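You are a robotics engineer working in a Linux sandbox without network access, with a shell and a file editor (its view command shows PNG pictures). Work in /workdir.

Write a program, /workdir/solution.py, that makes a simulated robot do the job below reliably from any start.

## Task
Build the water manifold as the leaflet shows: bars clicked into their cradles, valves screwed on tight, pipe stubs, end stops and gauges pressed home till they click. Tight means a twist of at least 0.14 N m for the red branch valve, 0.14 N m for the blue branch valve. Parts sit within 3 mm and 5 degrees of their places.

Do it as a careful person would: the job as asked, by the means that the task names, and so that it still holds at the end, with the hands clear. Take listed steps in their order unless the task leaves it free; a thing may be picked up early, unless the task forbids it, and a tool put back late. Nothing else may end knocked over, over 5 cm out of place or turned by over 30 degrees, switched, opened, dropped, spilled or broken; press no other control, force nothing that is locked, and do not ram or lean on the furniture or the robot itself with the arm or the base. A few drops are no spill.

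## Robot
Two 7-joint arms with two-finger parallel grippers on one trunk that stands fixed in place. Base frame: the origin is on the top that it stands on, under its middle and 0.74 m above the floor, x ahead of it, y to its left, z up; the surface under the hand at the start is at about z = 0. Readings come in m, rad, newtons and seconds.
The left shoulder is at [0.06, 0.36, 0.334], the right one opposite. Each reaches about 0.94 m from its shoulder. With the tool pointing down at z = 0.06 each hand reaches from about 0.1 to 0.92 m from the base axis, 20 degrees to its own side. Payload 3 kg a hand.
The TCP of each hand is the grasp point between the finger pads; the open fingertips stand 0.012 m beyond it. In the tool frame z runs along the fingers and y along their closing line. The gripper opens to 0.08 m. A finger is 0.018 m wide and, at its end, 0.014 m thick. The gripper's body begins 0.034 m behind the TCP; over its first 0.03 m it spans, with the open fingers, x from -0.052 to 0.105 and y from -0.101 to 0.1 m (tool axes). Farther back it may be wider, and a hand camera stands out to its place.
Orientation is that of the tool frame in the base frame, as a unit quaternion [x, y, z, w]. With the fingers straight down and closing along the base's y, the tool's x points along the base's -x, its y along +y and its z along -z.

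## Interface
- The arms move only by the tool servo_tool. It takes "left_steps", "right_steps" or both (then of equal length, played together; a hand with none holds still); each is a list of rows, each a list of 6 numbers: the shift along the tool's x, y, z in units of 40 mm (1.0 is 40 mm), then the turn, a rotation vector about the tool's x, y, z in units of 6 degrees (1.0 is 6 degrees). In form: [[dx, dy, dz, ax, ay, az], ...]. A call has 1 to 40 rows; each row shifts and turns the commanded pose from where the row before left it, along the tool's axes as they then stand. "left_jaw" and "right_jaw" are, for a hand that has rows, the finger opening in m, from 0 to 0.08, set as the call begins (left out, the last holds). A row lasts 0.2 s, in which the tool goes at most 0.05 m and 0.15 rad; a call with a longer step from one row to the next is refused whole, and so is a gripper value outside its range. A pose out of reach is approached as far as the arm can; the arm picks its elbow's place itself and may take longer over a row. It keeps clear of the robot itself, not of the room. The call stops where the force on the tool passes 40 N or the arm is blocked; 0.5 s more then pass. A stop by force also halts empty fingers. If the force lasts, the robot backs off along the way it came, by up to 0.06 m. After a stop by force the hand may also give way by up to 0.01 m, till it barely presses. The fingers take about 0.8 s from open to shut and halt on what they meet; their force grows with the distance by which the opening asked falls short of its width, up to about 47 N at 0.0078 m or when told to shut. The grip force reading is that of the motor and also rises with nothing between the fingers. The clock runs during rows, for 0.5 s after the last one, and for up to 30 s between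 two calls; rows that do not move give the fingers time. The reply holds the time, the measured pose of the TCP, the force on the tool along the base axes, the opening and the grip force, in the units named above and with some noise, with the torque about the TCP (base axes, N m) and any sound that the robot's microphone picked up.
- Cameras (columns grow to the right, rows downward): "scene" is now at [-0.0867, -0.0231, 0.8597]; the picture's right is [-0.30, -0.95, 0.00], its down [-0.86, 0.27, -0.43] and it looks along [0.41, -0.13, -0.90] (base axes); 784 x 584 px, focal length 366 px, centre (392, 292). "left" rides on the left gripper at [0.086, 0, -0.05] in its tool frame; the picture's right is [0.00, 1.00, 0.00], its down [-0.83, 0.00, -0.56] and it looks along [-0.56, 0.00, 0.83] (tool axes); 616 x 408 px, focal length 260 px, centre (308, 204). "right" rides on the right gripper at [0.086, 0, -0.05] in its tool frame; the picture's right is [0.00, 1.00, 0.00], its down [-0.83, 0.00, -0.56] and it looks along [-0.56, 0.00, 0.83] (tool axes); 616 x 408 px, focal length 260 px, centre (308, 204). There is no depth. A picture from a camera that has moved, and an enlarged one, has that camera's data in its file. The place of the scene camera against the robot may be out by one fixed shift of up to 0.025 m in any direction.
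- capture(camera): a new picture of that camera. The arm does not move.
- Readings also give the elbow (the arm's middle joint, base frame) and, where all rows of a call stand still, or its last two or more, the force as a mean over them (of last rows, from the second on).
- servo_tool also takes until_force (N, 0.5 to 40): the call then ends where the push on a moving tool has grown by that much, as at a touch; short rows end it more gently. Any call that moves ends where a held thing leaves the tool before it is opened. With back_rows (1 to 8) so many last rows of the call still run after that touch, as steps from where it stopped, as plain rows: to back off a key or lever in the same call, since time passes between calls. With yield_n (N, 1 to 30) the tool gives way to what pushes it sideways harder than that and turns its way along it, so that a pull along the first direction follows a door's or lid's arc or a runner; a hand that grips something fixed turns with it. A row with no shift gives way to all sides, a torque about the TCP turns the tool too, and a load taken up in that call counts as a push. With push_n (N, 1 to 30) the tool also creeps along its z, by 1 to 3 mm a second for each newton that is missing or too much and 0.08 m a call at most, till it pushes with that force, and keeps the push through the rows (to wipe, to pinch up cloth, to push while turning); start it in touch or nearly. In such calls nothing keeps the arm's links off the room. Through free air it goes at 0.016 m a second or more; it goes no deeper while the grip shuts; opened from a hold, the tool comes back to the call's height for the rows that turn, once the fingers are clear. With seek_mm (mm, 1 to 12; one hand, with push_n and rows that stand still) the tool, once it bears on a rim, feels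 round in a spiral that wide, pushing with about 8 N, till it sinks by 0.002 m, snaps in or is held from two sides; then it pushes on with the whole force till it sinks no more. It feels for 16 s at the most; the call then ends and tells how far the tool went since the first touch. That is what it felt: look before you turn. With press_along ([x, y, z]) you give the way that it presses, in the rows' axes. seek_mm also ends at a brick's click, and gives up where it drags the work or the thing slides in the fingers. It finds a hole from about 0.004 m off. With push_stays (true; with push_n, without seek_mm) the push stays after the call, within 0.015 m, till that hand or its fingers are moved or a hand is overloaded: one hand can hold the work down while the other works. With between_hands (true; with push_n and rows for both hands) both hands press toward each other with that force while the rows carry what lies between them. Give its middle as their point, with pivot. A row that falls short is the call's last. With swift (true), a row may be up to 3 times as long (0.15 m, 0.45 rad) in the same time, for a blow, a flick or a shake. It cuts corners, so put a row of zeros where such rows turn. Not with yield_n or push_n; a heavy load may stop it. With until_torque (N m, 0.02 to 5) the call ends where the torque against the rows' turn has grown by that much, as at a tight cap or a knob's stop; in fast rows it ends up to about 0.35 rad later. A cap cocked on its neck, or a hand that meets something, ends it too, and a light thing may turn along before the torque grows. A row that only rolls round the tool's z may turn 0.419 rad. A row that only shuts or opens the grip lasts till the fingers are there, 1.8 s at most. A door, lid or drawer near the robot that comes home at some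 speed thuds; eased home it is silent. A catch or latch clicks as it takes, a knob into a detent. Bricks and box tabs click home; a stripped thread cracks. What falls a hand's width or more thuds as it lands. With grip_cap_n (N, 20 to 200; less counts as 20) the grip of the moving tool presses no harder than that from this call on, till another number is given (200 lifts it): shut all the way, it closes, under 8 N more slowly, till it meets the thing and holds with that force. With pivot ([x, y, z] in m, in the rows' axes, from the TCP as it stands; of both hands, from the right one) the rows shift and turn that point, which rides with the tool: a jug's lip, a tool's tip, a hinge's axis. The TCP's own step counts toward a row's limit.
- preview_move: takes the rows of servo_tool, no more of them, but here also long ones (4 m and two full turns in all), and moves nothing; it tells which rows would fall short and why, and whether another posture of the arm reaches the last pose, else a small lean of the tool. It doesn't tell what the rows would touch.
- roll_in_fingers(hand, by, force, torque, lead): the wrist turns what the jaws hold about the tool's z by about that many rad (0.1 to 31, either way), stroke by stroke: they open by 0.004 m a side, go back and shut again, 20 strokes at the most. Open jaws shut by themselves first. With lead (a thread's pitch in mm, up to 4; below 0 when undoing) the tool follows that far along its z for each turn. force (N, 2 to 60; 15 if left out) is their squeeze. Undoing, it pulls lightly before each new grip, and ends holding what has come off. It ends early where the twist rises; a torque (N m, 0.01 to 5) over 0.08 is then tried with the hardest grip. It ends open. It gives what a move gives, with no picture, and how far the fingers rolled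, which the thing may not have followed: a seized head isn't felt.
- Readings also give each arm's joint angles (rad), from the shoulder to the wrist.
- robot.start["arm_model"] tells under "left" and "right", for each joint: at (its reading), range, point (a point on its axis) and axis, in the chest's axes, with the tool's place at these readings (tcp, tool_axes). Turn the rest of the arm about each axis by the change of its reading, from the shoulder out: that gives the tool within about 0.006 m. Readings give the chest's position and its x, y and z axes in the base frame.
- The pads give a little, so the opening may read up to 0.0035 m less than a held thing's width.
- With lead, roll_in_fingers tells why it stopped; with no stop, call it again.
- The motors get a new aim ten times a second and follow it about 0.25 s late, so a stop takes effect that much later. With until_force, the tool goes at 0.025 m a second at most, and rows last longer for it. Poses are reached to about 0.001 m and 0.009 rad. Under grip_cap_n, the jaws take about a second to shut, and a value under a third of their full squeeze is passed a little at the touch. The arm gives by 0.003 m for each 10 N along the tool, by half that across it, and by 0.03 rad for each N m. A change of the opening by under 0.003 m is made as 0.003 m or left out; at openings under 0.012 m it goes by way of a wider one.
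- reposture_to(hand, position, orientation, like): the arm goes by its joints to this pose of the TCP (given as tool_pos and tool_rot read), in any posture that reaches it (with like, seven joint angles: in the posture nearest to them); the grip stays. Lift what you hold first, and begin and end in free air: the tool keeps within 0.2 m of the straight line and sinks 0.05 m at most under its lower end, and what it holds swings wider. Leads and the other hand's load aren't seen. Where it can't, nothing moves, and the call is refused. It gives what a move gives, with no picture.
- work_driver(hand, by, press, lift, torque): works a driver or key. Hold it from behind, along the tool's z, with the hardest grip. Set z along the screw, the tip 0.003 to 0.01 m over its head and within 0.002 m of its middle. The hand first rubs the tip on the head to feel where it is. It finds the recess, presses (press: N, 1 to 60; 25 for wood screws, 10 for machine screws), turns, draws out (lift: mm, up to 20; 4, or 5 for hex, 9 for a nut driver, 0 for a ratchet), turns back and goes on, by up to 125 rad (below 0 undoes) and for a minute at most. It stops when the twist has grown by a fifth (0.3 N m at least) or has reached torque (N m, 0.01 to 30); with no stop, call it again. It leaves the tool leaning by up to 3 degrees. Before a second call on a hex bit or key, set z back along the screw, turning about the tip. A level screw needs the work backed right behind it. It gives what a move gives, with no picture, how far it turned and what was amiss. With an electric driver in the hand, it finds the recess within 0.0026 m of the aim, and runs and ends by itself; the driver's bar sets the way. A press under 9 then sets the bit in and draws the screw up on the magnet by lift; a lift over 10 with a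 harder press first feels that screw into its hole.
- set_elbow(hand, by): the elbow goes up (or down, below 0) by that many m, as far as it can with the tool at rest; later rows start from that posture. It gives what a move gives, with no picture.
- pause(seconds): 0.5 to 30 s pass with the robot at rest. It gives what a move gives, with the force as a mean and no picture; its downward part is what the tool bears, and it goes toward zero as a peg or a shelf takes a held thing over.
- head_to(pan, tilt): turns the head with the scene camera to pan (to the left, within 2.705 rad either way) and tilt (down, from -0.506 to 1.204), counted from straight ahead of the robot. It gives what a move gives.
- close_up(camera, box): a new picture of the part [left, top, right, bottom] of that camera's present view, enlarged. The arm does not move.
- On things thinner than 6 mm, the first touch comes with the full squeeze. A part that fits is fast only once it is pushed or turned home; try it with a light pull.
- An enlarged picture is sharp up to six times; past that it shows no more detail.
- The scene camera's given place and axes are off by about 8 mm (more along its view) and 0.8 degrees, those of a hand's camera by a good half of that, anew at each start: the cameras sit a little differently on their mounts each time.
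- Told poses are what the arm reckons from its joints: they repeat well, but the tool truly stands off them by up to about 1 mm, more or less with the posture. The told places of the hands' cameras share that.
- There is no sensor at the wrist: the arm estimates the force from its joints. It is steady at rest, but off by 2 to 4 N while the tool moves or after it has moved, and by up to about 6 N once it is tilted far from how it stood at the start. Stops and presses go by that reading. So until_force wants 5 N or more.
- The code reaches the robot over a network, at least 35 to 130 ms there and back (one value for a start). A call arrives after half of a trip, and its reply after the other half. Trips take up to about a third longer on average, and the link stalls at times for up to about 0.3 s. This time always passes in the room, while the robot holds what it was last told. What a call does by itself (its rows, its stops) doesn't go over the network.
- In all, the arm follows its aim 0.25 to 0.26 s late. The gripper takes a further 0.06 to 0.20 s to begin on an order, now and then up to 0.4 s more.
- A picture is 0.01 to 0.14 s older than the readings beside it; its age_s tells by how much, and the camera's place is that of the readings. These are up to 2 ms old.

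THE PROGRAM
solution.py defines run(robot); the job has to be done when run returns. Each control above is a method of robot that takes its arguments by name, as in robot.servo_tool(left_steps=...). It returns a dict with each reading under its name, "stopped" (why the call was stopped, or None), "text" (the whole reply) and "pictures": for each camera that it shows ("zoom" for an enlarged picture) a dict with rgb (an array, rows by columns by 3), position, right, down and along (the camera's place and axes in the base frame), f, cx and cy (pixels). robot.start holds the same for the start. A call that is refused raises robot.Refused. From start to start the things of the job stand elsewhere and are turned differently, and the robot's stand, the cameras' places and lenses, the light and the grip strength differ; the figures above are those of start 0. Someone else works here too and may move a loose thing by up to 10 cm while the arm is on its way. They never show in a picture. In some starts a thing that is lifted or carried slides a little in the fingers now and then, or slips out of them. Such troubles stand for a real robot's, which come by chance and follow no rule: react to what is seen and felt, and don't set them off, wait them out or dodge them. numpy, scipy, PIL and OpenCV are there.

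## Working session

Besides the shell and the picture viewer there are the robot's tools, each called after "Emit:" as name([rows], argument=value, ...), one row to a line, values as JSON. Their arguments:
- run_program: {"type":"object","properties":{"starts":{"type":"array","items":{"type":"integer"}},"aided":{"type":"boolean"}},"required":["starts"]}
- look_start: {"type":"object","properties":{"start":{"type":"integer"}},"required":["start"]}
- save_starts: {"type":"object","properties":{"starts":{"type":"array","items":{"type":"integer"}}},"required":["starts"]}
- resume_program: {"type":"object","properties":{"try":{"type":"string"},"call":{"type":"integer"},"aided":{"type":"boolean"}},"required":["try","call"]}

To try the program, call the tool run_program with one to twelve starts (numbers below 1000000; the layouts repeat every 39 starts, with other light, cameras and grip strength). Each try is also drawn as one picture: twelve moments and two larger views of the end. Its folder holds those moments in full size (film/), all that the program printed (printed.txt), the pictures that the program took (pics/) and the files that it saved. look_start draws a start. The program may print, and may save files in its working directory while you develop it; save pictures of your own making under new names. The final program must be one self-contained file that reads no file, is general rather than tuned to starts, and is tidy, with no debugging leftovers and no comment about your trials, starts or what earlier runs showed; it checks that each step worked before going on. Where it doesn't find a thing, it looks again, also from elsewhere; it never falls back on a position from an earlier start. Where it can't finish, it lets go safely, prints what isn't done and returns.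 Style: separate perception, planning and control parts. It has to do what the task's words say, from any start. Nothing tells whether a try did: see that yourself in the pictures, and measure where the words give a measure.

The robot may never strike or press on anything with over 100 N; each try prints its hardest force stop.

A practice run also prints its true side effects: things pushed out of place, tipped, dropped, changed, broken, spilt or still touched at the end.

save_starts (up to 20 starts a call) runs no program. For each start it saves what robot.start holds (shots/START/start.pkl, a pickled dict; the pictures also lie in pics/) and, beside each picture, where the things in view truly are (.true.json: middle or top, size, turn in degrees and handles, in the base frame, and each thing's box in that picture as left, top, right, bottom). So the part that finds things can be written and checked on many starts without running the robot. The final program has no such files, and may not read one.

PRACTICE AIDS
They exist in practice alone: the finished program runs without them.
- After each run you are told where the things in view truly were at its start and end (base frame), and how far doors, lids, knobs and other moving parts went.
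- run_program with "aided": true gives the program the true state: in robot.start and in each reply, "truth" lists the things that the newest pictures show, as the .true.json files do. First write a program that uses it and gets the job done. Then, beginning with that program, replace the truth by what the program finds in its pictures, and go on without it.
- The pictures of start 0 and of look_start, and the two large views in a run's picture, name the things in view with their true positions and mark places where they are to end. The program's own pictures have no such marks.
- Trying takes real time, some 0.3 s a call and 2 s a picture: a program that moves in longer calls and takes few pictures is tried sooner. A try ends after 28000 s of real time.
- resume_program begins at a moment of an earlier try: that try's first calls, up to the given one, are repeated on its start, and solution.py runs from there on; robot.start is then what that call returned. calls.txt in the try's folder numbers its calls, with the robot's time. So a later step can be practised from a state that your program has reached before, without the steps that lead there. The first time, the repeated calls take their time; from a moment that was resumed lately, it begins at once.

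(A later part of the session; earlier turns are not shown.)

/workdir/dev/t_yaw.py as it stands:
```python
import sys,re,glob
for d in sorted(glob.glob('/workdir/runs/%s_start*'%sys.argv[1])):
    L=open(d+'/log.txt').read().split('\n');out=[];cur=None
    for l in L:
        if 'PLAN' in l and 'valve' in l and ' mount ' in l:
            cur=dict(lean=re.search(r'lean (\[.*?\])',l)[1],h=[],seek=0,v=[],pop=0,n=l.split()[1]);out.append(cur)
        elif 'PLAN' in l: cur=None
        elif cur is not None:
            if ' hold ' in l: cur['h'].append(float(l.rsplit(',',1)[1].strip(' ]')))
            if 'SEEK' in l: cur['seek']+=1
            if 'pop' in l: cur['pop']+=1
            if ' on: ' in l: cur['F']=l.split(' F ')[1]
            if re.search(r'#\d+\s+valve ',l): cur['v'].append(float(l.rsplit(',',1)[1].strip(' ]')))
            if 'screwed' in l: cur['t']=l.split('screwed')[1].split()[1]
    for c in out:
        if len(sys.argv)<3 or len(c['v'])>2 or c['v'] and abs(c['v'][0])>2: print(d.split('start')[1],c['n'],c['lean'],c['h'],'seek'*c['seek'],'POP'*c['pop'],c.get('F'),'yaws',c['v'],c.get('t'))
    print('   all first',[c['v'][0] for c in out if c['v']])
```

Emit:
run_program(starts=[16,26,31,33,38,6,25,34,35,19,9,14])

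```text
start 16: the program ran to its end; ended at 2878 s after 2045 calls; force stops 1, the hardest at 42 N; side effects: none; picture: runs/036_start16/film.png
truly, at the start (base frame, m): hot manifold bar middle [0.15, 0.078, 0.02], turned -94.0 degrees; red branch valve middle [0.039, -0.149, 0.014], turned 104.0 degrees; long red pipe stub middle [0.335, 0.124, 0.055], turned -88.0 degrees; pressure gauge middle [0.439, 0.032, 0.02], turned 17.0 degrees; red branch valve middle [0.272, 0.064, 0.029], turned -73.0 degrees; short red pipe stub middle [0.338, 0.064, 0.04], turned -88.0 degrees; end stop middle [0.523, 0.081, 0.013], turned -93.0 degrees; red branch valve middle [0.231, 0.272, 0.014], turned 38.0 degrees; short red pipe stub middle [0.34, 0.004, 0.04], turned -88.0 degrees; end stop middle [0.466, 0.107, 0.013], turned -60.0 degrees; cold manifold bar middle [0.057, -0.528, 0.014], turned -139.0 degrees; blue branch valve middle [0.106, -0.21, 0.014], turned -88.0 degrees; short blue pipe stub middle [0.26, -0.414, 0.04], turned -93.0 degrees; end stop middle [0.396, -0.344, 0.013], turned -97.0 degrees; blue branch valve middle [0.307, -0.669, 0.014], turned 126.0 degrees; short blue pipe stub middle [0.256, -0.474, 0.04], turned -93.0 degrees
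truly, at the end (base frame, m): hot manifold bar middle [0.218, -0.2, 0.04], turned -90.0 degrees; red branch valve middle [0.214, -0.12, 0.077], turned -92.0 degrees; long red pipe stub middle [0.218, -0.12, 0.136], turned -59.0 degrees; pressure gauge middle [0.312, -0.28, 0.186], turned -73.0 degrees; red branch valve middle [0.214, -0.28, 0.077], turned -90.0 degrees; short red pipe stub middle [0.218, -0.2, 0.121], turned -132.0 degrees; end stop middle [0.218, -0.2, 0.149], turned 162.0 degrees; red branch valve middle [0.214, -0.2, 0.077], turned -89.0 degrees; end stop middle [0.312, -0.12, 0.149], turned -76.0 degrees; cold manifold bar middle [0.312, -0.2, 0.04], turned -90.0 degrees; blue branch valve middle [0.308, -0.2, 0.077], turned -90.0 degrees; short blue pipe stub middle [0.312, -0.2, 0.121], turned -11.0 degrees; end stop middle [0.312, -0.2, 0.149], turned -112.0 degrees; blue branch valve middle [0.308, -0.12, 0.077], turned -91.0 degrees; short blue pipe stub middle [0.312, -0.12, 0.121], turned -146.0 degrees; blue branch valve middle [0.308, -0.28, 0.077], turned -90.0 degrees
The manifold is built.

start 26: the program ran to its end; ended at 2586 s after 1940 calls; force stops 0; side effects: none; picture: runs/036_start26/film.png
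truly, at the start (base frame, m): hot manifold bar middle [0.085, 0.047, 0.02], turned -86.0 degrees; red branch valve middle [0.306, -0.027, 0.014], turned -14.0 degrees; long red pipe stub middle [0.301, 0.202, 0.055], turned -115.0 degrees; pressure gauge middle [0.407, -0.086, 0.02], turned 1.0 degrees; red branch valve middle [0.208, -0.014, 0.029], turned -80.0 degrees; short red pipe stub middle [0.275, 0.148, 0.04], turned -115.0 degrees; end stop middle [0.366, 0.043, 0.013], turned -107.0 degrees; red branch valve middle [0.537, 0.151, 0.014], turned 40.0 degrees; short red pipe stub middle [0.25, 0.094, 0.04], turned -115.0 degrees; end stop middle [0.453, 0.103, 0.013], turned -129.0 degrees; blue branch valve middle [0.418, -0.221, 0.014], turned -67.0 degrees; short blue pipe stub middle [0.331, -0.467, 0.04], turned -101.0 degrees; end stop middle [0.32, -0.394, 0.013], turned -118.0 degrees; blue branch valve middle [0.345, -0.668, 0.014], turned -169.0 degrees; short blue pipe stub middle [0.32, -0.525, 0.04], turned -101.0 degrees; end stop middle [0.426, -0.421, 0.013], turned -63.0 degrees
truly, at the end (base frame, m): hot manifold bar middle [0.218, -0.2, 0.04], turned -90.0 degrees; red branch valve middle [0.214, -0.12, 0.077], turned -91.0 degrees; long red pipe stub middle [0.218, -0.12, 0.136], turned -59.0 degrees; pressure gauge middle [0.218, -0.12, 0.186], turned 61.0 degrees; red branch valve middle [0.214, -0.28, 0.077], turned -90.0 degrees; short red pipe stub middle [0.218, -0.2, 0.121], turned -138.0 degrees; end stop middle [0.218, -0.2, 0.149], turned 177.0 degrees; red branch valve middle [0.214, -0.2, 0.077], turned -87.0 degrees; short red pipe stub middle [0.218, -0.28, 0.121], turned -27.0 degrees; end stop middle [0.312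, -0.12, 0.149], turned -143.0 degrees; cold manifold bar middle [0.312, -0.2, 0.04], turned -90.0 degrees; blue branch valve middle [0.308, -0.28, 0.077], turned -90.0 degrees; end stop middle [0.312, -0.2, 0.149], turned 47.0 degrees; blue branch valve middle [0.308, -0.12, 0.077], turned -90.0 degrees; short blue pipe stub middle [0.312, -0.12, 0.121], turned -169.0 degrees; end stop middle [0.218, -0.28, 0.149], turned 27.0 degrees
The manifold is built.

start 31: the program ran to its end; ended at 3356 s after 2312 calls; force stops 13, the hardest at 47 N; side effects: none; picture: runs/036_start31/film.png
truly, at the start (base frame, m): hot manifold bar middle [0.093, 0.031, 0.02], turned -96.0 degrees; red branch valve middle [0.207, 0.007, 0.014], turned -19.0 degrees; long red pipe stub middle [0.343, 0.162, 0.055], turned -79.0 degrees; pressure gauge middle [0.409, -0.175, 0.02], turned 122.0 degrees; red branch valve middle [0.252, 0.084, 0.029], turned -100.0 degrees; short red pipe stub middle [0.355, 0.103, 0.04], turned -79.0 degrees; end stop middle [0.553, -0.005, 0.013], turned -98.0 degrees; red branch valve middle [0.344, 0.257, 0.014], turned -14.0 degrees; short red pipe stub middle [0.366, 0.044, 0.04], turned -79.0 degrees; end stop middle [0.484, 0.083, 0.013], turned -120.0 degrees; blue branch valve middle [0.405, -0.352, 0.014], turned 73.0 degrees; short blue pipe stub middle [0.337, -0.452, 0.04], turned -90.0 degrees; end stop middle [0.42, -0.428, 0.013], turned -117.0 degrees; blue branch valve middle [0.391, -0.652, 0.014], turned -98.0 degrees; short blue pipe stub middle [0.337, -0.512, 0.04], turned -90.0 degrees; end stop middle [0.402, -0.563, 0.013], turned -123.0 degrees
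truly, at the end (base frame, m): hot manifold bar middle [0.218, -0.2, 0.04], turned -90.0 degrees; red branch valve middle [0.214, -0.121, 0.077], turned -88.0 degrees; long red pipe stub middle [0.218, -0.12, 0.136], turned -41.0 degrees; pressure gauge middle [0.312, -0.28, 0.186], turned 124.0 degrees; red branch valve middle [0.214, -0.28, 0.077], turned -89.0 degrees; short red pipe stub middle [0.218, -0.2, 0.121], turned -130.0 degrees; end stop middle [0.312, -0.2, 0.149], turned -97.0 degrees; red branch valve middle [0.214, -0.2, 0.077], turned -90.0 degrees; short red pipe stub middle [0.218, -0.28, 0.121], turned -61.0 degrees; end stop middle [0.312, -0.12, 0.149], turned -179.0 degrees; cold manifold bar middle [0.312, -0.2, 0.04], turned -90.0 degrees; blue branch valve middle [0.308, -0.12, 0.077], turned -90.0 degrees; short blue pipe stub middle [0.312, -0.2, 0.121], turned -30.0 degrees; end stop middle [0.218, -0.2, 0.149], turned -127.0 degrees; blue branch valve middle [0.308, -0.28, 0.077], turned -90.0 degrees; short blue pipe stub middle [0.312, -0.12, 0.121], turned -75.0 degrees
The manifold is built.

start 33: the program ran to its end; ended at 2642 s after 1987 calls; force stops 0; side effects: none; picture: runs/036_start33/film.png
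truly, at the start (base frame, m): hot manifold bar middle [0.198, 0.145, 0.02], turned -90.0 degrees; red branch valve middle [0.077, -0.08, 0.014], turned 97.0 degrees; long red pipe stub middle [0.28, 0.278, 0.055], turned -68.0 degrees; pressure gauge middle [0.487, -0.081, 0.02], turned 10.0 degrees; red branch valve middle [0.283, 0.085, 0.014], turned -19.0 degrees; short red pipe stub middle [0.302, 0.223, 0.04], turned -68.0 degrees; end stop middle [0.534, 0.073, 0.013], turned -51.0 degrees; red branch valve middle [0.621, 0.24, 0.014], turned 136.0 degrees; short red pipe stub middle [0.324, 0.167, 0.04], turned -68.0 degrees; end stop middle [0.513, 0.136, 0.013], turned -76.0 degrees; blue branch valve middle [0.195, -0.261, 0.014], turned -127.0 degrees; short blue pipe stub middle [0.306, -0.396, 0.04], turned -88.0 degrees; end stop middle [0.375, -0.476, 0.013], turned -97.0 degrees; short blue pipe stub middle [0.308, -0.456, 0.04], turned -88.0 degrees; end stop middle [0.441, -0.514, 0.013], turned -54.0 degrees; long blue pipe stub middle [0.309, -0.516, 0.055], turned -88.0 degrees
truly, at the end (base frame, m): hot manifold bar middle [0.268, -0.15, 0.04], turned -90.0 degrees; red branch valve middle [0.264, -0.07, 0.077], turned -90.0 degrees; long red pipe stub middle [0.268, -0.07, 0.136], turned 153.0 degrees; pressure gauge middle [0.362, -0.23, 0.187], turned -140.0 degrees; red branch valve middle [0.264, -0.23, 0.077], turned -90.0 degrees; short red pipe stub middle [0.268, -0.15, 0.121], turned -92.0 degrees; end stop middle [0.362, -0.15, 0.149], turned -40.0 degrees; red branch valve middle [0.264, -0.15, 0.077], turned -88.0 degrees; short red pipe stub middle [0.268, -0.23, 0.121], turned -154.0 degrees; end stop middle [0.362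, -0.07, 0.149], turned -61.0 degrees; cold manifold bar middle [0.362, -0.15, 0.04], turned 90.0 degrees; blue branch valve middle [0.358, -0.15, 0.077], turned -87.0 degrees; short blue pipe stub middle [0.362, -0.15, 0.121], turned -29.0 degrees; end stop middle [0.268, -0.23, 0.149], turned -66.0 degrees; blue branch valve middle [0.358, -0.23, 0.077], turned -91.0 degrees; short blue pipe stub middle [0.362, -0.07, 0.121], turned -15.0 degrees
The manifold is built.

start 38: the program ran to its end; ended at 2349 s after 1791 calls; force stops 0; side effects: none; picture: runs/036_start38/film.png
truly, at the start (base frame, m): hot manifold bar middle [0.177, 0.186, 0.02], turned -105.0 degrees; red branch valve middle [0.196, -0.069, 0.014], turned 110.0 degrees; long red pipe stub middle [0.387, 0.189, 0.055], turned -90.0 degrees; pressure gauge middle [0.473, 0.083, 0.02], turned -46.0 degrees; red branch valve middle [0.298, 0.152, 0.014], turned -150.0 degrees; short red pipe stub middle [0.388, 0.129, 0.04], turned -90.0 degrees; end stop middle [0.444, 0.183, 0.013], turned -117.0 degrees; red branch valve middle [0.319, 0.326, 0.014], turned 5.0 degrees; short red pipe stub middle [0.388, 0.069, 0.04], turned -90.0 degrees; end stop middle [0.388, 0.252, 0.013], turned -109.0 degrees; cold manifold bar middle [0.187, -0.551, 0.014], turned 59.0 degrees; blue branch valve middle [0.464, -0.283, 0.014], turned 142.0 degrees; short blue pipe stub middle [0.322, -0.363, 0.04], turned -69.0 degrees; end stop middle [0.47, -0.371, 0.013], turned -71.0 degrees; blue branch valve middle [0.33, -0.613, 0.014], turned -82.0 degrees; short blue pipe stub middle [0.343, -0.419, 0.04], turned -69.0 degrees
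truly, at the end (base frame, m): hot manifold bar middle [0.268, -0.15, 0.04], turned -90.0 degrees; red branch valve middle [0.264, -0.23, 0.077], turned -91.0 degrees; long red pipe stub middle [0.268, -0.07, 0.136], turned -90.0 degrees; pressure gauge middle [0.362, -0.23, 0.186], turned -60.0 degrees; red branch valve middle [0.264, -0.15, 0.077], turned -90.0 degrees; end stop middle [0.362, -0.07, 0.149], turned -163.0 degrees; red branch valve middle [0.264, -0.07, 0.077], turned -90.0 degrees; short red pipe stub middle [0.268, -0.23, 0.121], turned 151.0 degrees; end stop middle [0.268, -0.15, 0.149], turned -110.0 degrees; cold manifold bar middle [0.362, -0.15, 0.04], turned -90.0 degrees; blue branch valve middle [0.358, -0.07, 0.077], turned -91.0 degrees; short blue pipe stub middle [0.362, -0.15, 0.121], turned -170.0 degrees; end stop middle [0.362, -0.15, 0.149], turned -86.0 degrees; blue branch valve middle [0.358, -0.149, 0.077], turned -105.0 degrees; short blue pipe stub middle [0.362, -0.07, 0.121], turned -13.0 degrees; end stop middle [0.268, -0.23, 0.149], turned -95.0 degrees
The manifold is built.

start 6: the program ran to its end; ended at 2725 s after 2055 calls; force stops 1, the hardest at 40 N; side effects: none; picture: runs/036_start6/film.png
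truly, at the start (base frame, m): hot manifold bar middle [0.117, 0.06, 0.02], turned -77.0 degrees; red branch valve middle [0.471, 0.108, 0.014], turned -38.0 degrees; long red pipe stub middle [0.38, 0.276, 0.055], turned -91.0 degrees; pressure gauge middle [0.321, 0.02, 0.02], turned -147.0 degrees; red branch valve middle [0.271, 0.1, 0.029], turned -57.0 degrees; short red pipe stub middle [0.379, 0.216, 0.04], turned -91.0 degrees; end stop middle [0.478, 0.048, 0.013], turned -93.0 degrees; red branch valve middle [0.277, 0.275, 0.014], turned 106.0 degrees; short red pipe stub middle [0.378, 0.156, 0.04], turned -91.0 degrees; end stop middle [0.479, 0.214, 0.013], turned -55.0 degrees; blue branch valve middle [0.301, -0.327, 0.014], turned 44.0 degrees; short blue pipe stub middle [0.406, -0.373, 0.04], turned -90.0 degrees; end stop middle [0.485, -0.31, 0.013], turned -68.0 degrees; blue branch valve middle [0.633, -0.516, 0.014], turned 87.0 degrees; short blue pipe stub middle [0.406, -0.433, 0.04], turned -90.0 degrees; end stop middle [0.548, -0.412, 0.013], turned -102.0 degrees
truly, at the end (base frame, m): hot manifold bar middle [0.268, -0.15, 0.04], turned -90.0 degrees; red branch valve middle [0.264, -0.15, 0.077], turned -92.0 degrees; long red pipe stub middle [0.268, -0.07, 0.136], turned -91.0 degrees; pressure gauge middle [0.362, -0.23, 0.186], turned -119.0 degrees; red branch valve middle [0.264, -0.23, 0.077], turned -93.0 degrees; end stop middle [0.362, -0.07, 0.149], turned -134.0 degrees; red branch valve middle [0.264, -0.07, 0.077], turned -88.0 degrees; short red pipe stub middle [0.268, -0.23, 0.121], turned -150.0 degrees; end stop middle [0.268, -0.15, 0.149], turned -84.0 degrees; cold manifold bar middle [0.362, -0.15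, 0.04], turned 90.0 degrees; blue branch valve middle [0.358, -0.07, 0.077], turned -91.0 degrees; short blue pipe stub middle [0.362, -0.15, 0.121], turned -30.0 degrees; end stop middle [0.362, -0.15, 0.149], turned -11.0 degrees; blue branch valve middle [0.358, -0.15, 0.077], turned -90.0 degrees; short blue pipe stub middle [0.362, -0.07, 0.121], turned -90.0 degrees; end stop middle [0.268, -0.23, 0.149], turned -28.0 degrees
The manifold is built.

start 25: the program ran to its end; ended at 2731 s after 1977 calls; force stops 0; side effects: none; picture: runs/036_start25/film.png
truly, at the start (base frame, m): hot manifold bar middle [0.12, 0.015, 0.02], turned -100.0 degrees; red branch valve middle [0.498, -0.041, 0.014], turned 76.0 degrees; long red pipe stub middle [0.419, 0.156, 0.055], turned -103.0 degrees; pressure gauge middle [0.285, -0.018, 0.02], turned 96.0 degrees; red branch valve middle [0.315, 0.062, 0.029], turned -65.0 degrees; short red pipe stub middle [0.405, 0.097, 0.04], turned -103.0 degrees; end stop middle [0.565, 0.063, 0.013], turned -106.0 degrees; red branch valve middle [0.298, 0.195, 0.014], turned -41.0 degrees; short red pipe stub middle [0.391, 0.039, 0.04], turned -103.0 degrees; end stop middle [0.512, 0.026, 0.013], turned -86.0 degrees; blue branch valve middle [0.479, -0.314, 0.014], turned -17.0 degrees; short blue pipe stub middle [0.414, -0.525, 0.04], turned -89.0 degrees; end stop middle [0.492, -0.532, 0.013], turned -67.0 degrees; blue branch valve middle [0.298, -0.63, 0.014], turned 132.0 degrees; short blue pipe stub middle [0.415, -0.585, 0.04], turned -89.0 degrees; end stop middle [0.553, -0.563, 0.013], turned -79.0 degrees
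truly, at the end (base frame, m): hot manifold bar middle [0.268, -0.25, 0.04], turned -90.0 degrees; red branch valve middle [0.264, -0.25, 0.077], turned -89.0 degrees; long red pipe stub middle [0.268, -0.17, 0.136], turned -152.0 degrees; pressure gauge middle [0.362, -0.33, 0.187], turned 95.0 degrees; red branch valve middle [0.264, -0.33, 0.077], turned -90.0 degrees; short red pipe stub middle [0.268, -0.25, 0.121], turned -148.0 degrees; end stop middle [0.268, -0.25, 0.149], turned 135.0 degrees; red branch valve middle [0.264, -0.17, 0.077], turned -93.0 degrees; short red pipe stub middle [0.268, -0.33, 0.121], turned 133.0 degrees; end stop middle [0.362, -0.17, 0.149], turned -117.0 degrees; cold manifold bar middle [0.362, -0.25, 0.04], turned -90.0 degrees; blue branch valve middle [0.358, -0.17, 0.077], turned -91.0 degrees; short blue pipe stub middle [0.362, -0.25, 0.121], turned -90.0 degrees; end stop middle [0.362, -0.25, 0.149], turned -84.0 degrees; blue branch valve middle [0.358, -0.33, 0.077], turned -93.0 degrees; short blue pipe stub middle [0.362, -0.17, 0.121], turned -31.0 degrees
The manifold is built.

start 34: the program ran to its end; ended at 2438 s after 1821 calls; force stops 0; side effects: none; picture: runs/036_start34/film.png
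truly, at the start (base frame, m): red branch valve middle [0.47, 0.323, 0.014], turned -83.0 degrees; long red pipe stub middle [0.333, 0.673, 0.055], turned -114.0 degrees; pressure gauge middle [0.331, 0.421, 0.02], turned -5.0 degrees; red branch valve middle [0.285, 0.486, 0.029], turned -51.0 degrees; short red pipe stub middle [0.309, 0.619, 0.04], turned -114.0 degrees; end stop middle [0.516, 0.482, 0.013], turned -129.0 degrees; red branch valve middle [0.441, 0.737, 0.014], turned -130.0 degrees; short red pipe stub middle [0.284, 0.564, 0.04], turned -114.0 degrees; end stop middle [0.418, 0.614, 0.013], turned -117.0 degrees; cold manifold bar middle [0.115, 0.006, 0.014], turned 105.0 degrees; blue branch valve middle [0.475, 0.134, 0.014], turned -94.0 degrees; short blue pipe stub middle [0.293, -0.011, 0.04], turned -72.0 degrees; end stop middle [0.514, 0.003, 0.013], turned -67.0 degrees; blue branch valve middle [0.539, -0.083, 0.014], turned 93.0 degrees; short blue pipe stub middle [0.311, -0.068, 0.04], turned -72.0 degrees; end stop middle [0.395, 0.015, 0.013], turned -55.0 degrees
truly, at the end (base frame, m): hot manifold bar middle [0.268, 0.25, 0.04], turned -90.0 degrees; red branch valve middle [0.264, 0.33, 0.077], turned -93.0 degrees; long red pipe stub middle [0.268, 0.33, 0.136], turned -148.0 degrees; pressure gauge middle [0.362, 0.17, 0.186], turned -95.0 degrees; red branch valve middle [0.264, 0.17, 0.077], turned -89.0 degrees; short red pipe stub middle [0.268, 0.25, 0.121], turned 167.0 degrees; end stop middle [0.362, 0.33, 0.149], turned -99.0 degrees; red branch valve middle [0.264, 0.25, 0.077], turned -91.0 degrees; short red pipe stub middle [0.268, 0.17, 0.121], turned 176.0 degrees; end stop middle [0.268, 0.25,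 0.149], turned 153.0 degrees; cold manifold bar middle [0.362, 0.25, 0.04], turned -90.0 degrees; blue branch valve middle [0.358, 0.17, 0.077], turned -90.0 degrees; short blue pipe stub middle [0.362, 0.25, 0.121], turned -33.0 degrees; end stop middle [0.268, 0.17, 0.149], turned -51.0 degrees; blue branch valve middle [0.358, 0.25, 0.077], turned -92.0 degrees; short blue pipe stub middle [0.362, 0.33, 0.121], turned -88.0 degrees
The manifold is built.

start 35: the program ran to its end; ended at 3036 s after 2080 calls; force stops 0; side effects: none; picture: runs/036_start35/film.png
truly, at the start (base frame, m): hot manifold bar middle [0.117, 0.053, 0.02], turned -90.0 degrees; red branch valve middle [0.461, -0.09, 0.014], turned 85.0 degrees; long red pipe stub middle [0.366, 0.089, 0.055], turned -81.0 degrees; pressure gauge middle [0.287, -0.08, 0.02], turned -75.0 degrees; red branch valve middle [0.284, 0.034, 0.029], turned -62.0 degrees; short red pipe stub middle [0.375, 0.029, 0.04], turned -81.0 degrees; end stop middle [0.461, 0.038, 0.013], turned -92.0 degrees; red branch valve middle [0.199, 0.116, 0.014], turned -91.0 degrees; short red pipe stub middle [0.385, -0.03, 0.04], turned -81.0 degrees; end stop middle [0.46, 0.197, 0.013], turned -115.0 degrees; blue branch valve middle [0.12, -0.222, 0.014], turned -117.0 degrees; short blue pipe stub middle [0.404, -0.463, 0.04], turned -94.0 degrees; end stop middle [0.472, -0.4, 0.013], turned -75.0 degrees; blue branch valve middle [0.278, -0.752, 0.014], turned -82.0 degrees; short blue pipe stub middle [0.4, -0.523, 0.04], turned -94.0 degrees; end stop middle [0.563, -0.474, 0.013], turned -99.0 degrees
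truly, at the end (base frame, m): hot manifold bar middle [0.268, -0.25, 0.04], turned 90.0 degrees; red branch valve middle [0.264, -0.17, 0.077], turned -87.0 degrees; long red pipe stub middle [0.268, -0.17, 0.136], turned -153.0 degrees; pressure gauge middle [0.362, -0.33, 0.187], turned -134.0 degrees; red branch valve middle [0.264, -0.25, 0.077], turned -88.0 degrees; short red pipe stub middle [0.268, -0.25, 0.121], turned -177.0 degrees; end stop middle [0.362, -0.17, 0.149], turned -122.0 degrees; red branch valve middle [0.264, -0.33, 0.077], turned -85.0 degrees; short red pipe stub middle [0.268, -0.33, 0.121], turned -147.0 degrees; end stop middle [0.268, -0.25, 0.149], turned 109.0 degrees; cold manifold bar middle [0.362, -0.25, 0.04], turned -90.0 degrees; blue branch valve middle [0.358, -0.17, 0.077], turned -93.0 degrees; short blue pipe stub middle [0.362, -0.25, 0.121], turned -94.0 degrees; end stop middle [0.362, -0.25, 0.149], turned -106.0 degrees; blue branch valve middle [0.358, -0.25, 0.077], turned -88.0 degrees; short blue pipe stub middle [0.362, -0.17, 0.121], turned 4.0 degrees
The manifold is built.

start 19: the program ran to its end; ended at 2521 s after 1902 calls; force stops 0; side effects: none; picture: runs/036_start19/film.png
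truly, at the start (base frame, m): hot manifold bar middle [0.235, 0.367, 0.02], turned -92.0 degrees; red branch valve middle [0.074, 0.142, 0.014], turned 142.0 degrees; long red pipe stub middle [0.396, 0.423, 0.055], turned -83.0 degrees; pressure gauge middle [0.468, 0.155, 0.02], turned 41.0 degrees; red branch valve middle [0.334, 0.314, 0.029], turned -84.0 degrees; short red pipe stub middle [0.403, 0.363, 0.04], turned -83.0 degrees; end stop middle [0.438, 0.234, 0.013], turned -106.0 degrees; red branch valve middle [0.618, 0.411, 0.014], turned 104.0 degrees; short red pipe stub middle [0.41, 0.303, 0.04], turned -83.0 degrees; end stop middle [0.543, 0.416, 0.013], turned -53.0 degrees; cold manifold bar middle [0.217, -0.24, 0.014], turned -14.0 degrees; blue branch valve middle [0.46, -0.016, 0.014], turned 53.0 degrees; short blue pipe stub middle [0.397, -0.189, 0.04], turned -85.0 degrees; end stop middle [0.472, -0.12, 0.013], turned -106.0 degrees; blue branch valve middle [0.517, -0.462, 0.014], turned -171.0 degrees; short blue pipe stub middle [0.403, -0.249, 0.04], turned -85.0 degrees
truly, at the end (base frame, m): hot manifold bar middle [0.268, 0.05, 0.04], turned -90.0 degrees; red branch valve middle [0.264, 0.13, 0.077], turned -91.0 degrees; long red pipe stub middle [0.268, 0.13, 0.136], turned 145.0 degrees; pressure gauge middle [0.362, -0.03, 0.186], turned 10.0 degrees; red branch valve middle [0.264, -0.03, 0.077], turned -88.0 degrees; end stop middle [0.362, 0.05, 0.149], turned 19.0 degrees; red branch valve middle [0.264, 0.05, 0.077], turned -88.0 degrees; short red pipe stub middle [0.268, -0.03, 0.121], turned -146.0 degrees; end stop middle [0.268, 0.05, 0.149], turned 151.0 degrees; cold manifold bar middle [0.362, 0.05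, 0.04], turned -90.0 degrees; blue branch valve middle [0.358, -0.03, 0.077], turned -89.0 degrees; short blue pipe stub middle [0.362, 0.05, 0.121], turned -28.0 degrees; end stop middle [0.362, 0.13, 0.149], turned 59.0 degrees; blue branch valve middle [0.358, 0.13, 0.077], turned -89.0 degrees; short blue pipe stub middle [0.362, 0.13, 0.121], turned -80.0 degrees; end stop middle [0.268, -0.03, 0.149], turned -30.0 degrees
The manifold is built.

start 9: the program ran to its end; ended at 2714 s after 1954 calls; force stops 0; side effects: none; picture: runs/036_start9/film.png
truly, at the start (base frame, m): hot manifold bar middle [0.157, -0.034, 0.02], turned -105.0 degrees; red branch valve middle [0.327, -0.078, 0.014], turned -9.0 degrees; long red pipe stub middle [0.397, 0.15, 0.055], turned -91.0 degrees; pressure gauge middle [0.476, -0.256, 0.02], turned 21.0 degrees; red branch valve middle [0.288, 0.1, 0.014], turned -113.0 degrees; short red pipe stub middle [0.396, 0.09, 0.04], turned -91.0 degrees; end stop middle [0.435, -0.054, 0.013], turned -118.0 degrees; red branch valve middle [0.337, 0.275, 0.014], turned -54.0 degrees; short red pipe stub middle [0.396, 0.03, 0.04], turned -91.0 degrees; end stop middle [0.522, 0.009, 0.013], turned -106.0 degrees; blue branch valve middle [0.36, -0.425, 0.014], turned 87.0 degrees; short blue pipe stub middle [0.349, -0.514, 0.04], turned -105.0 degrees; end stop middle [0.427, -0.5, 0.013], turned -60.0 degrees; blue branch valve middle [0.534, -0.636, 0.014], turned -80.0 degrees; short blue pipe stub middle [0.334, -0.572, 0.04], turned -105.0 degrees; end stop middle [0.537, -0.521, 0.013], turned -52.0 degrees
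truly, at the end (base frame, m): hot manifold bar middle [0.268, -0.25, 0.04], turned -90.0 degrees; red branch valve middle [0.264, -0.25, 0.077], turned -90.0 degrees; long red pipe stub middle [0.268, -0.17, 0.136], turned -136.0 degrees; pressure gauge middle [0.362, -0.33, 0.186], turned -9.0 degrees; red branch valve middle [0.264, -0.33, 0.077], turned -89.0 degrees; short red pipe stub middle [0.268, -0.25, 0.121], turned -104.0 degrees; end stop middle [0.362, -0.25, 0.149], turned -166.0 degrees; red branch valve middle [0.264, -0.17, 0.077], turned -90.0 degrees; short red pipe stub middle [0.268, -0.33, 0.121], turned 119.0 degrees; end stop middle [0.362, -0.17, 0.149], turned -136.0 degrees; cold manifold bar middle [0.362, -0.25, 0.04], turned -90.0 degrees; blue branch valve middle [0.358, -0.17, 0.077], turned -88.0 degrees; short blue pipe stub middle [0.362, -0.25, 0.121], turned -30.0 degrees; end stop middle [0.268, -0.33, 0.149], turned 151.0 degrees; blue branch valve middle [0.358, -0.33, 0.077], turned -90.0 degrees; short blue pipe stub middle [0.362, -0.17, 0.121], turned 30.0 degrees
The manifold is built.

start 14: the program ran to its end; ended at 2490 s after 1874 calls; force stops 0; side effects: none; picture: runs/036_start14/film.png
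truly, at the start (base frame, m): hot manifold bar middle [0.169, 0.142, 0.02], turned -59.0 degrees; red branch valve middle [0.481, -0.13, 0.014], turned -162.0 degrees; long red pipe stub middle [0.414, 0.223, 0.055], turned -103.0 degrees; pressure gauge middle [0.208, -0.021, 0.02], turned -160.0 degrees; red branch valve middle [0.309, 0.108, 0.029], turned -102.0 degrees; short red pipe stub middle [0.401, 0.164, 0.04], turned -103.0 degrees; end stop middle [0.482, 0.154, 0.013], turned -96.0 degrees; red branch valve middle [0.438, 0.33, 0.014], turned -178.0 degrees; short red pipe stub middle [0.387, 0.106, 0.04], turned -103.0 degrees; end stop middle [0.58, 0.231, 0.013], turned -75.0 degrees; cold manifold bar middle [0.182, -0.507, 0.014], turned 73.0 degrees; blue branch valve middle [0.497, -0.314, 0.014], turned -93.0 degrees; short blue pipe stub middle [0.355, -0.37, 0.04], turned -80.0 degrees; end stop middle [0.443, -0.272, 0.013], turned -95.0 degrees; blue branch valve middle [0.278, -0.61, 0.014], turned -84.0 degrees; short blue pipe stub middle [0.365, -0.429, 0.04], turned -80.0 degrees
truly, at the end (base frame, m): hot manifold bar middle [0.268, -0.15, 0.04], turned 90.0 degrees; red branch valve middle [0.264, -0.07, 0.077], turned -90.0 degrees; long red pipe stub middle [0.268, -0.07, 0.136], turned -134.0 degrees; pressure gauge middle [0.362, -0.23, 0.186], turned -83.0 degrees; red branch valve middle [0.264, -0.23, 0.077], turned -92.0 degrees; short red pipe stub middle [0.268, -0.15, 0.121], turned -122.0 degrees; end stop middle [0.362, -0.07, 0.149], turned -111.0 degrees; red branch valve middle [0.264, -0.15, 0.077], turned -92.0 degrees; short red pipe stub middle [0.268, -0.23, 0.121], turned -167.0 degrees; end stop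 middle [0.268, -0.15, 0.149], turned -152.0 degrees; cold manifold bar middle [0.362, -0.15, 0.04], turned 90.0 degrees; blue branch valve middle [0.358, -0.23, 0.077], turned -92.0 degrees; short blue pipe stub middle [0.362, -0.15, 0.121], turned -82.0 degrees; end stop middle [0.362, -0.15, 0.149], turned -65.0 degrees; blue branch valve middle [0.358, -0.15, 0.077], turned -92.0 degrees; short blue pipe stub middle [0.362, -0.07, 0.121], turned 95.0 degrees
The manifold is built.
```

```bash
cd /workdir && cat dev/sumry.py && python3 dev/sumry.py 036 | cut -c1-260; cat /tmp/p3.txt
```

```text
import sys,glob,re
for d in sorted(glob.glob('/workdir/runs/%s_start*'%sys.argv[1]),key=lambda d:int(d.split('start')[1])):
    L=open(d+'/log.txt').read();c=lambda p:len(re.findall(p,L));end=L.strip().split('\n')[-1]
    print(d.split('start')[1].rjust(3),end.split()[0],*['%s %d'%(k,c(p)) for k,p in dict(moves='PLAN ',seek='SEEK',unseated='NOT SEATED',pop='heard.*pop',press='PRESS_HOME',setb='SETBACK',undo='UNDO',look='LOOK_OVER',every='LOOK_EVERY',refused='REFUSED|NO REACH',stop40='limit at 40',crash='CRASH').items() if c(p)],'|',len(re.findall("'",end))//2,'undone',end.split(']')[-1])
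  6 2724.6 moves 35 seek 4 press 1 setb 4 look 4 every 1 refused 2 stop40 1 | 0 undone  real 3283 cpu 242
  9 2713.8 moves 30 seek 5 press 1 setb 1 look 1 refused 2 | 0 undone  real 3227 cpu 232
 14 2490.0 moves 29 seek 1 press 1 setb 1 look 1 refused 6 | 0 undone  real 3084 cpu 212
 16 2877.6 moves 29 seek 1 pop 2 press 2 refused 4 | 0 undone  real 3291 cpu 223
 19 2520.7 moves 32 seek 1 press 2 setb 1 look 1 refused 1 | 0 undone  real 3205 cpu 231
 25 2731.4 moves 30 seek 6 pop 1 press 3 setb 1 look 1 refused 1 | 0 undone  real 3249 cpu 221
 26 2586.3 moves 31 seek 2 press 2 look 1 refused 3 | 0 undone  real 3136 cpu 237
 31 3356.2 moves 32 seek 6 unseated 2 pop 1 press 19 setb 8 look 3 refused 11 stop40 4 | 0 undone  real 3917 cpu 312
 33 2642.2 moves 32 seek 3 press 2 setb 2 look 2 refused 2 | 0 undone  real 3200 cpu 250
 34 2437.8 moves 27 seek 4 pop 1 press 1 refused 3 | 0 undone  real 3040 cpu 211
 35 3036.3 moves 35 seek 6 press 1 setb 3 look 3 refused 4 | 0 undone  real 3477 cpu 292
 38 2349.4 moves 28 seek 3 press 1 refused 2 | 0 undone  real 2877 cpu 204
35 247 Rbba 0>0 c7 t9~ | Rrba 0>0 c9 t17 | Rbva -30>60 c13~ | Lbva -15>-15 c9 t14~ | Lrva 44>-46 c6 t12~ | Lrva 0>0 c4 t11~ | Ren 0>0 c5 t36 | Ren 0>0 c3 t9 | Ren 15>15 c13 | Len 0>0 c3 t12 | Lga 0>0 c2 t14 | Rga 15>15 c5 t11
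0 348 HEM blue valve 7 | Rbba 0>0 c5 t26 | Lrba 0>0 c6 t30 | Rbva 39>-51 c7 t33~ | Rbva 0>0 c3 t8 | Rbva 44>-46 c6 t18~ | Lbva -30>60 c10 t20~ | Lrva 0>0 c4 t21~ | Lrva 39>-51 c8 t9~ | Rrva 0>0 c6 t31~ | Rrva 44>-46 c5 t8~ | FAIL red short stub
1 228 Rbba 15>15 c14 t48 SLIDE | Rbba 0>0 c5 t27~ | Rbba 44>-46 c7 t11~ | Rrba 0>0 c5 t29 | Rbva 0>0 c5 t13~ | Rbva 0>0 c5 t8~ | Lrva 0>0 c4 t15~ | FAIL red short stub | Ren 15>15 c13
2 84 Rbba -15>-15 c20 SLIDE | Lrva 0>0 c6 t9~ | Rrva -30>-30 c10 t9~
3 97 Rbva 0>0 c6 t11~ | Lrva -30>60 c12~ | Lrva 0>0 c4 t12~ | Ren 15>15 c13
4 222 Lbba 0>0 c4 t14~ | Lbba -31>59 c9 t11~ | Rbva 44>-46 c6 t9~ | Rbva 44>-46 c5 t20~ | Rbva 0>0 c6 t42~ | Lrva 0>0 c4 t21~ | Lrva 44>-46 c5 t18~ | Lrva 15>15 c9 t12 | Lrva 0>0 c5 t11~
5 114 HEM red valve 6 | Lbva 0>0 c9 t17~ | Rbva 0>0 c4 t10~
6 114 Lrba 0>0 c10 t10 | Rbva 44>-46 c5 t8~ | Lbva 0>0 c9 t19~ | Rrva 0>0 c5 t10~
7 110 Rbba 0>0 c6 t12~ | Rbba -23>67 c12~ | Rbva -15>-15 c7 t10~ | Rbva 0>0 c5 t10~ | Ren 15>15 c13
8 119 Rbba 15>15 c15 t11 SLIDE | Lrva 39>-51 c6 t9~ | Lrva 0>0 c4 t13~ | Rrva 44>-46 c6 t12~
9 140 HEM blue valve 11 | Lrva 44>-46 c5 t9~ | Lrva 0>0 c6 t22~ | Lrva 44>-46 c4 t10~ | Rrva 0>0 c5 t16~ | Rrva 39>-51 c5 t8~ | Ren 15>15 c13
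10 123 Rbva 0>0 c4 t17~ | Rbva 0>0 c6 t10~ | Lrva -28>62 c8 t10~ | Lrva 0>0 c5 t12~ | Ren 15>15 c13
11 147 Lbva 39>-51 c7 t9~ | Rbva 0>0 c4 t11~ | Lrva 44>-46 c6 t11~ | Lrva 0>0 c5 t9~
12 135 Rbba 48>-42 c9 t12~ | Rbba 0>0 c4 t12 | Rrba 0>0 c6 t11 | Rbva 44>-46 c6 t12~ | Rbva 39>-51 c7 t20~
13 159 HEM blue valve 8 | Rbba 0>0 c9 t27~ | Rbba -23>67 c12~ | Rbva -30>60 c15~ | Lrva 44>-46 c7 t11~ | Rrva 0>0 c5 t16~ | Rrva 0>0 c4 t14~ | Ren 15>15 c13
15 112 Rbba 0>0 c7 t9~ | Rbva -30>60 c13~ | Rbva 0>0 c7 t8~ | Lrva 39>-51 c6 t9~ | Lrva 0>0 c5 t21~ | FAIL red short stub
17 92 Lrva 0>0 c4 t9~
18 100 HEM blue valve 9 | Lrva 0>0 c8 t9~ | Ren 15>15 c13
20 105 HEM red valve 8 | Rbva -30>60 c12~ | Rrva 0>0 c5 t15~ | Rrva 0>0 c5 t13~
21 92 Lbva 39>-51 c9 t8~ | Lbva 44>-46 c6 t10~ | Rbva 0>0 c4 t11~
22 110 Rbva 45>45 c9 t12~ | Rbva 0>0 c5 t10~ | FAIL red short stub | Ren 15>15 c13
```

```bash
cd /workdir && grep -hE "SCREW|  valve|screwed" runs/036_start38/log.txt | cut -c1-160; python3 dev/t_yaw.py 036
```

```text
 387.6 #291 SCREW blue valve [362.1, -230.0, 48.0]
 405.8 #307   valve 0.72 [0.1, 0.1, 6.3] [0.0, 0.0, 1.3]
 523.5 #401   valve 0.73 [0.3, 0.1, 1.1] [0.0, 0.0, 0.4]
 523.5 #401   screwed True 3.17 FINAL YAW 0.4
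 616.1 #467 SCREW blue valve [362.1, -150.0, 48.0]
 623.3 #477   valve 0.74 [-0.2, -0.7, 5.7] [0.0, 0.0, -1.0]
 738.6 #569   valve 0.71 [0.2, -0.6, 0.8] [0.0, 0.0, -15.7]
 738.6 #569   screwed True 3.06 FINAL YAW -15.7
 863.7 #654 SCREW blue valve [362.2, -70.0, 48.0]
 869.9 #664   valve 0.74 [0.1, -0.6, 6.0] [0.0, 0.0, -1.5]
 987.0 #756   valve 0.74 [0.1, -0.5, 0.7] [0.0, 0.0, -1.7]
 987.0 #756   screwed True 3.06 FINAL YAW -1.7
1082.5 #819 SCREW red valve [267.5, -229.9, 48.0]
1102.8 #836   valve 0.81 [-0.3, 0.1, 6.1] [0.0, 0.0, -1.3]
1215.5 #927   valve 0.81 [-0.3, 0.0, 0.9] [0.0, 0.0, -1.4]
1215.5 #927   screwed True 3.0 FINAL YAW -1.4
1299.7 #986 SCREW red valve [267.5, -149.9, 48.0]
1307.2 #996   valve 0.80 [-0.3, 0.0, 6.2] [0.0, 0.0, -0.5]
1417.9 #1084   valve 0.82 [-0.3, -0.0, 1.1] [0.0, 0.0, -0.3]
1417.9 #1084   screwed True 3.11 FINAL YAW -0.3
1497.6 #1141 SCREW red valve [267.6, -69.9, 48.0]
1505.5 #1151   valve 0.81 [-0.3, 0.1, 6.3] [0.0, 0.0, -0.0]
1623.5 #1245   valve 0.82 [-0.5, 0.2, 0.8] [0.0, 0.0, -0.3]
1623.5 #1245   screwed True 3.17 FINAL YAW -0.3
14 #266 [0.0, 0.0] [-1.6, -0.1]   [-0.9, 0.6, 6.9] yaws [-2.8, -2.4] 3.11
14 #427 [0.0, 0.0] [-0.2, -0.6]   [-3.1, -3.3, 10.9] yaws [-1.8, -1.6] 3.17
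14 #625 [0.0, 0.0] [0.3, -1.7]   [2.8, -1.6, 9.2] yaws [-1.4, -2.0] 3.06
14 #761 [0.0, 0.0] [-4.5, 0.6]   [-2.4, 5.8, 9.3] yaws [-1.7, -2.1] 3.0
14 #944 [0.0, 0.0] [-1.3, -0.8]   [-4.8, -1.8, 9.6] yaws [-2.2, -1.9] 3.17
14 #1140 [0.0, 0.0] [-2.4, -0.0]   [-3.9, 1.2, 9.8] yaws [0.5, -0.2] 3.11
   all first [-2.8, -1.8, -1.4, -1.7, -2.2, 0.5]
16 #361 [15.0, 15.0] [1.8, -0.2]   [-6.4, 0.4, 17.0] yaws [-0.1, 0.2] 3.0
16 #531 [0.0, 0.0] [-7.3, 1.8]   [-1.0, 1.3, 7.8] yaws [6.6, -0.1, -1.2] 3.11
16 #737 [0.0, 0.0] [-1.2, -0.4]   [-1.7, -0.6, 7.1] yaws [-1.8, -2.2] 3.17
16 #871 [15.0, 15.0] [-0.4, 0.1]   [-4.5, 6.6, 11.7] yaws [0.8, 0.5] 3.17
16 #1113 [0.0, 0.0] [-1.2, 0.4]   [-0.7, 2.6, 8.2] yaws [0.6, 0.2] 3.0
16 #1311 [15.0, 15.0] [-2.2, -0.4]   [-6.4, -0.9, 13.4] yaws [-2.4, -2.1] 3.17
   all first [-0.1, 6.6, -1.8, 0.8, 0.6, -2.4]
19 #333 [0.0, 0.0] [-0.1, -0.1]   [-1.2, 1.4, 7.2] yaws [1.6, 1.1] 3.0
19 #495 [0.0, 0.0] [0.8, -0.4]   [0.8, 0.7, 7.5] yaws [0.1, -0.1] 3.06
19 #659 [0.0, 0.0] [-1.4, -0.1]   [-5.0, -5.8, 8.8] yaws [1.3, 0.2] 3.06
19 #798 [0.0, 0.0] []   None yaws [] None
19 #825 [0.0, 0.0] [0.8, 1.2]   [-2.9, -0.9, 8.0] yaws [2.3, 2.2] 3.06
19 #997 [0.0, 0.0] [-2.3, 1.0]   [-3.4, 4.3, 13.5] yaws [1.9, 1.9] 3.17
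19 #1185 [0.0, 0.0] [-2.6, 0.7]   [1.4, 0.7, 7.3] yaws [-1.2, -1.3] 3.06
   all first [1.6, 0.1, 1.3, 2.3, 1.9, -1.2]
25 #305 [0.0, 0.0] [-1.0, 0.0]   [-5.0, 1.4, 6.8] yaws [3.5, -0.6, -2.0] 3.11
25 #503 [0.0, 0.0] [-1.2, -0.3]   [-0.9, 2.4, 7.6] yaws [-0.8, -0.7] 3.11
25 #697 [0.0, 0.0] [-1.1, -0.3] seek  [1.8, 0.1, 5.6] yaws [-2.7, -0.9] 3.17
25 #839 [0.0, 0.0] [2.7, 0.0] seek  [-1.7, 3.4, 7.2] yaws [-0.2, 0.3] 3.11
25 #1009 [0.0, 0.0] [-6.8, 0.9]   [-0.2, 4.8, 7.0] yaws [1.2, 0.8] 3.0
25 #1200 [15.0, 15.0] []   None yaws [] None
25 #1228 [15.0, 15.0] [-0.9, 0.4] seek  [1.1, 1.6, 7.3] yaws [-2.9, -2.7] 3.11
   all first [3.5, -0.8, -2.7, -0.2, 1.2, -2.9]
26 #294 [15.0, 15.0] [-1.1, 0.0]   [-2.2, -0.2, 10.0] yaws [-0.3, -0.0] 3.17
26 #468 [0.0, 0.0] [-4.7, 1.5]   [-4.1, -0.8, 8.8] yaws [3.1, 2.4] 3.17
26 #648 [0.0, 0.0] [0.5, -0.2]   [-0.6, -2.1, 7.8] yaws [-0.1, -0.0] 3.17
26 #781 [15.0, 15.0] [0.0, 0.2]   [-4.7, 0.8, 6.0] yaws [0.8, 0.8] 3.17
26 #1018 [0.0, 0.0] [-2.8, 1.0] seek  [0.1, 2.2, 7.4] yaws [3.2, 2.8] 3.17
26 #1248 [0.0, 0.0] [7.1, -0.1]   [-3.2, 4.9, 12.1] yaws [-1.7, -1.3] 3.17
   all first [-0.3, 3.1, -0.1, 0.8, 3.2, -1.7]
31 #301 [15.0, 15.0] [-0.9, 0.1]   [-6.9, 0.4, 16.9] yaws [0.2, 0.1] 3.17
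31 #473 [0.0, 0.0] [0.3, -1.9]   [0.1, -2.3, 12.1] yaws [-2.1, -2.2] 3.11
31 #682 [0.0, 0.0] [0.1, 0.2]   [-2.5, -1.1, 9.6] yaws [-0.5, -0.7] 3.0
31 #811 [15.0, 15.0] [-0.8, -0.1]   [-1.9, 4.6, 8.6] yaws [1.3, 1.2] 3.17
31 #1046 [0.0, 0.0] [-2.4, 0.9]   [-3.1, 6.4, 11.3] yaws [-0.5, -0.5] 3.17
31 #1228 [0.0, 0.0] [-3.0, 1.3]   [-2.6, 2.1, 6.5] yaws [2.7, 1.1] 3.17
   all first [0.2, -2.1, -0.5, 1.3, -0.5, 2.7]
33 #369 [0.0, 0.0] [-0.2, 0.1]   [-2.4, 1.3, 7.7] yaws [-0.5, -1.6] 3.11
33 #528 [0.0, 0.0] [-2.5, 1.9]   [-1.1, 2.3, 6.2] yaws [2.7, 2.3] 3.11
33 #708 [0.0, 0.0] [-0.7, -0.0]   [1.9, -1.7, 7.0] yaws [-4.0, -7.5, -7.6, -1.5] 3.06
33 #913 [0.0, 0.0] [-1.3, 0.0] seek  [1.1, 2.4, 8.3] yaws [2.9, 0.4] 3.17
33 #1075 [0.0, 0.0] [-0.8, 0.6] seek  [0.7, 0.8, 8.4] yaws [2.1, 1.6] 3.17
33 #1265 [0.0, 0.0] [-1.4, -0.6]   [-6.7, 0.9, 7.6] yaws [4.3, 0.6, -0.6] 3.11
   all first [-0.5, 2.7, -4.0, 2.9, 2.1, 4.3]
34 #264 [0.0, 0.0] [2.4, -0.4]  POP [-4.1, 7.6, 13.5] yaws [-1.2, -1.0] 3.17
34 #426 [0.0, 0.0] [-1.8, -0.3]   [1.2, -2.7, 8.1] yaws [-2.1, -2.3] 3.06
34 #602 [0.0, 0.0] [1.8, -0.0]   [-2.7, -2.7, 9.4] yaws [-0.2, 0.3] 3.06
34 #746 [15.0, 15.0] [1.6, 0.3]   [-2.2, -0.7, 9.2] yaws [1.5, 1.5] 3.06
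34 #926 [30.0, 30.0] [-0.9, -1.3]   [-1.4, 0.9, 8.4] yaws [-1.2, -1.2] 3.06
34 #1127 [0.0, 0.0] [2.9, -0.7]   [-8.2, -1.3, 14.8] yaws [-3.2, -2.9] 3.17
   all first [-1.2, -2.1, -0.2, 1.5, -1.2, -3.2]
35 #322 [0.0, 0.0] [-5.2, 0.1]   [0.5, -1.3, 7.6] yaws [-0.5, -1.9] 3.11
35 #492 [0.0, 0.0] [0.5, 0.7]   [1.1, -1.3, 10.8] yaws [2.5, 2.0] 3.0
35 #680 [0.0, 0.0] [-7.6, 0.6]   [-2.9, 1.3, 11.3] yaws [3.7, 0.1, -3.5] 3.11
35 #832 [15.0, 15.0] []   None yaws [] None
35 #871 [0.0, 0.0] [1.0, -2.1] seek  [1.4, 0.3, 8.2] yaws [-7.8, 7.3, 7.5, 5.5] 3.11
35 #1106 [0.0, 0.0] [-0.3, 0.4]   [-1.4, 4.6, 8.1] yaws [1.5, 2.0] 3.0
35 #1308 [15.0, 15.0] []   None yaws [] None
35 #1351 [0.0, 0.0] [3.1, 1.2]   [-9.3, -2.5, 17.9] yaws [2.6, 2.7] 3.17
   all first [-0.5, 2.5, 3.7, -7.8, 1.5, 2.6]
38 #260 [0.0, 0.0] [0.6, 0.2]   [-2.2, -0.8, 7.4] yaws [1.3, 0.4] 3.17
38 #427 [0.0, 0.0] [-0.1, 0.0]   [-7.9, -6.5, 21.1] yaws [-1.0, -15.7] 3.06
38 #620 [0.0, 0.0] [0.5, -1.7]   [-0.9, -1.9, 6.4] yaws [-1.5, -1.7] 3.06
38 #786 [15.0, 15.0] [-2.6, 0.5]   [-3.0, -1.1, 9.0] yaws [-1.3, -1.4] 3.0
38 #952 [0.0, 0.0] [-0.9, -0.1]   [-3.0, 6.0, 12.1] yaws [-0.5, -0.3] 3.11
38 #1109 [0.0, 0.0] [1.3, -0.5]   [-5.5, 2.3, 9.2] yaws [-0.0, -0.3] 3.17
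   all first [1.3, -1.0, -1.5, -1.3, -0.5, -0.0]
6 #261 [0.0, 0.0] [0.3, -0.2] seek  [-1.2, 0.7, 7.9] yaws [3.5, 0.8, -2.1] 3.06
6 #479 [0.0, 0.0] []   None yaws [] None
6 #558 [0.0, 0.0] [-1.0, -0.1]   [-0.5, -1.4, 9.8] yaws [0.8, -0.2] 3.17
6 #763 [0.0, 0.0] []   None yaws [] None
6 #809 [0.0, 0.0] [-4.2, -0.3]   [-1.2, 2.5, 10.9] yaws [-0.9, -1.5] 3.17
6 #945 [0.0, 0.0] [-1.4, -0.2]   [0.1, 5.2, 12.2] yaws [-2.6, -2.8] 3.17
6 #1107 [0.0, 0.0] [-7.3, 0.3]   [-1.3, 3.8, 7.8] yaws [-1.6, -2.0] 3.11
6 #1304 [0.0, 0.0] [4.5, 0.5]   [-1.2, -2.6, 6.5] yaws [1.8, 2.4] 3.17
   all first [3.5, 0.8, -0.9, -2.6, -1.6, 1.8]
9 #304 [0.0, 0.0] [-5.8, 0.4]   [1.2, -1.9, 9.9] yaws [3.3, 0.3] 3.06
9 #478 [0.0, 0.0] [-4.1, -0.4]   [-2.0, 4.2, 12.0] yaws [3.7, -1.3, -4.2] 3.11
9 #668 [0.0, 0.0] [-2.2, 1.4]   [-4.7, -4.5, 10.0] yaws [2.0, 1.6] 3.11
9 #832 [0.0, 0.0] [2.3, 0.6]   [-3.9, 4.3, 10.4] yaws [0.5, 0.6] 3.11
9 #1027 [0.0, 0.0] [-4.6, 1.2] seek  [-0.3, 1.6, 6.8] yaws [0.4, -0.1] 3.17
9 #1234 [0.0, 0.0] []   None yaws [] None
9 #1247 [0.0, 0.0] [-3.0, 0.1] seek  [0.6, 2.5, 6.7] yaws [-0.3, -0.7] 3.11
   all first [3.3, 3.7, 2.0, 0.5, 0.4, -0.3]
```

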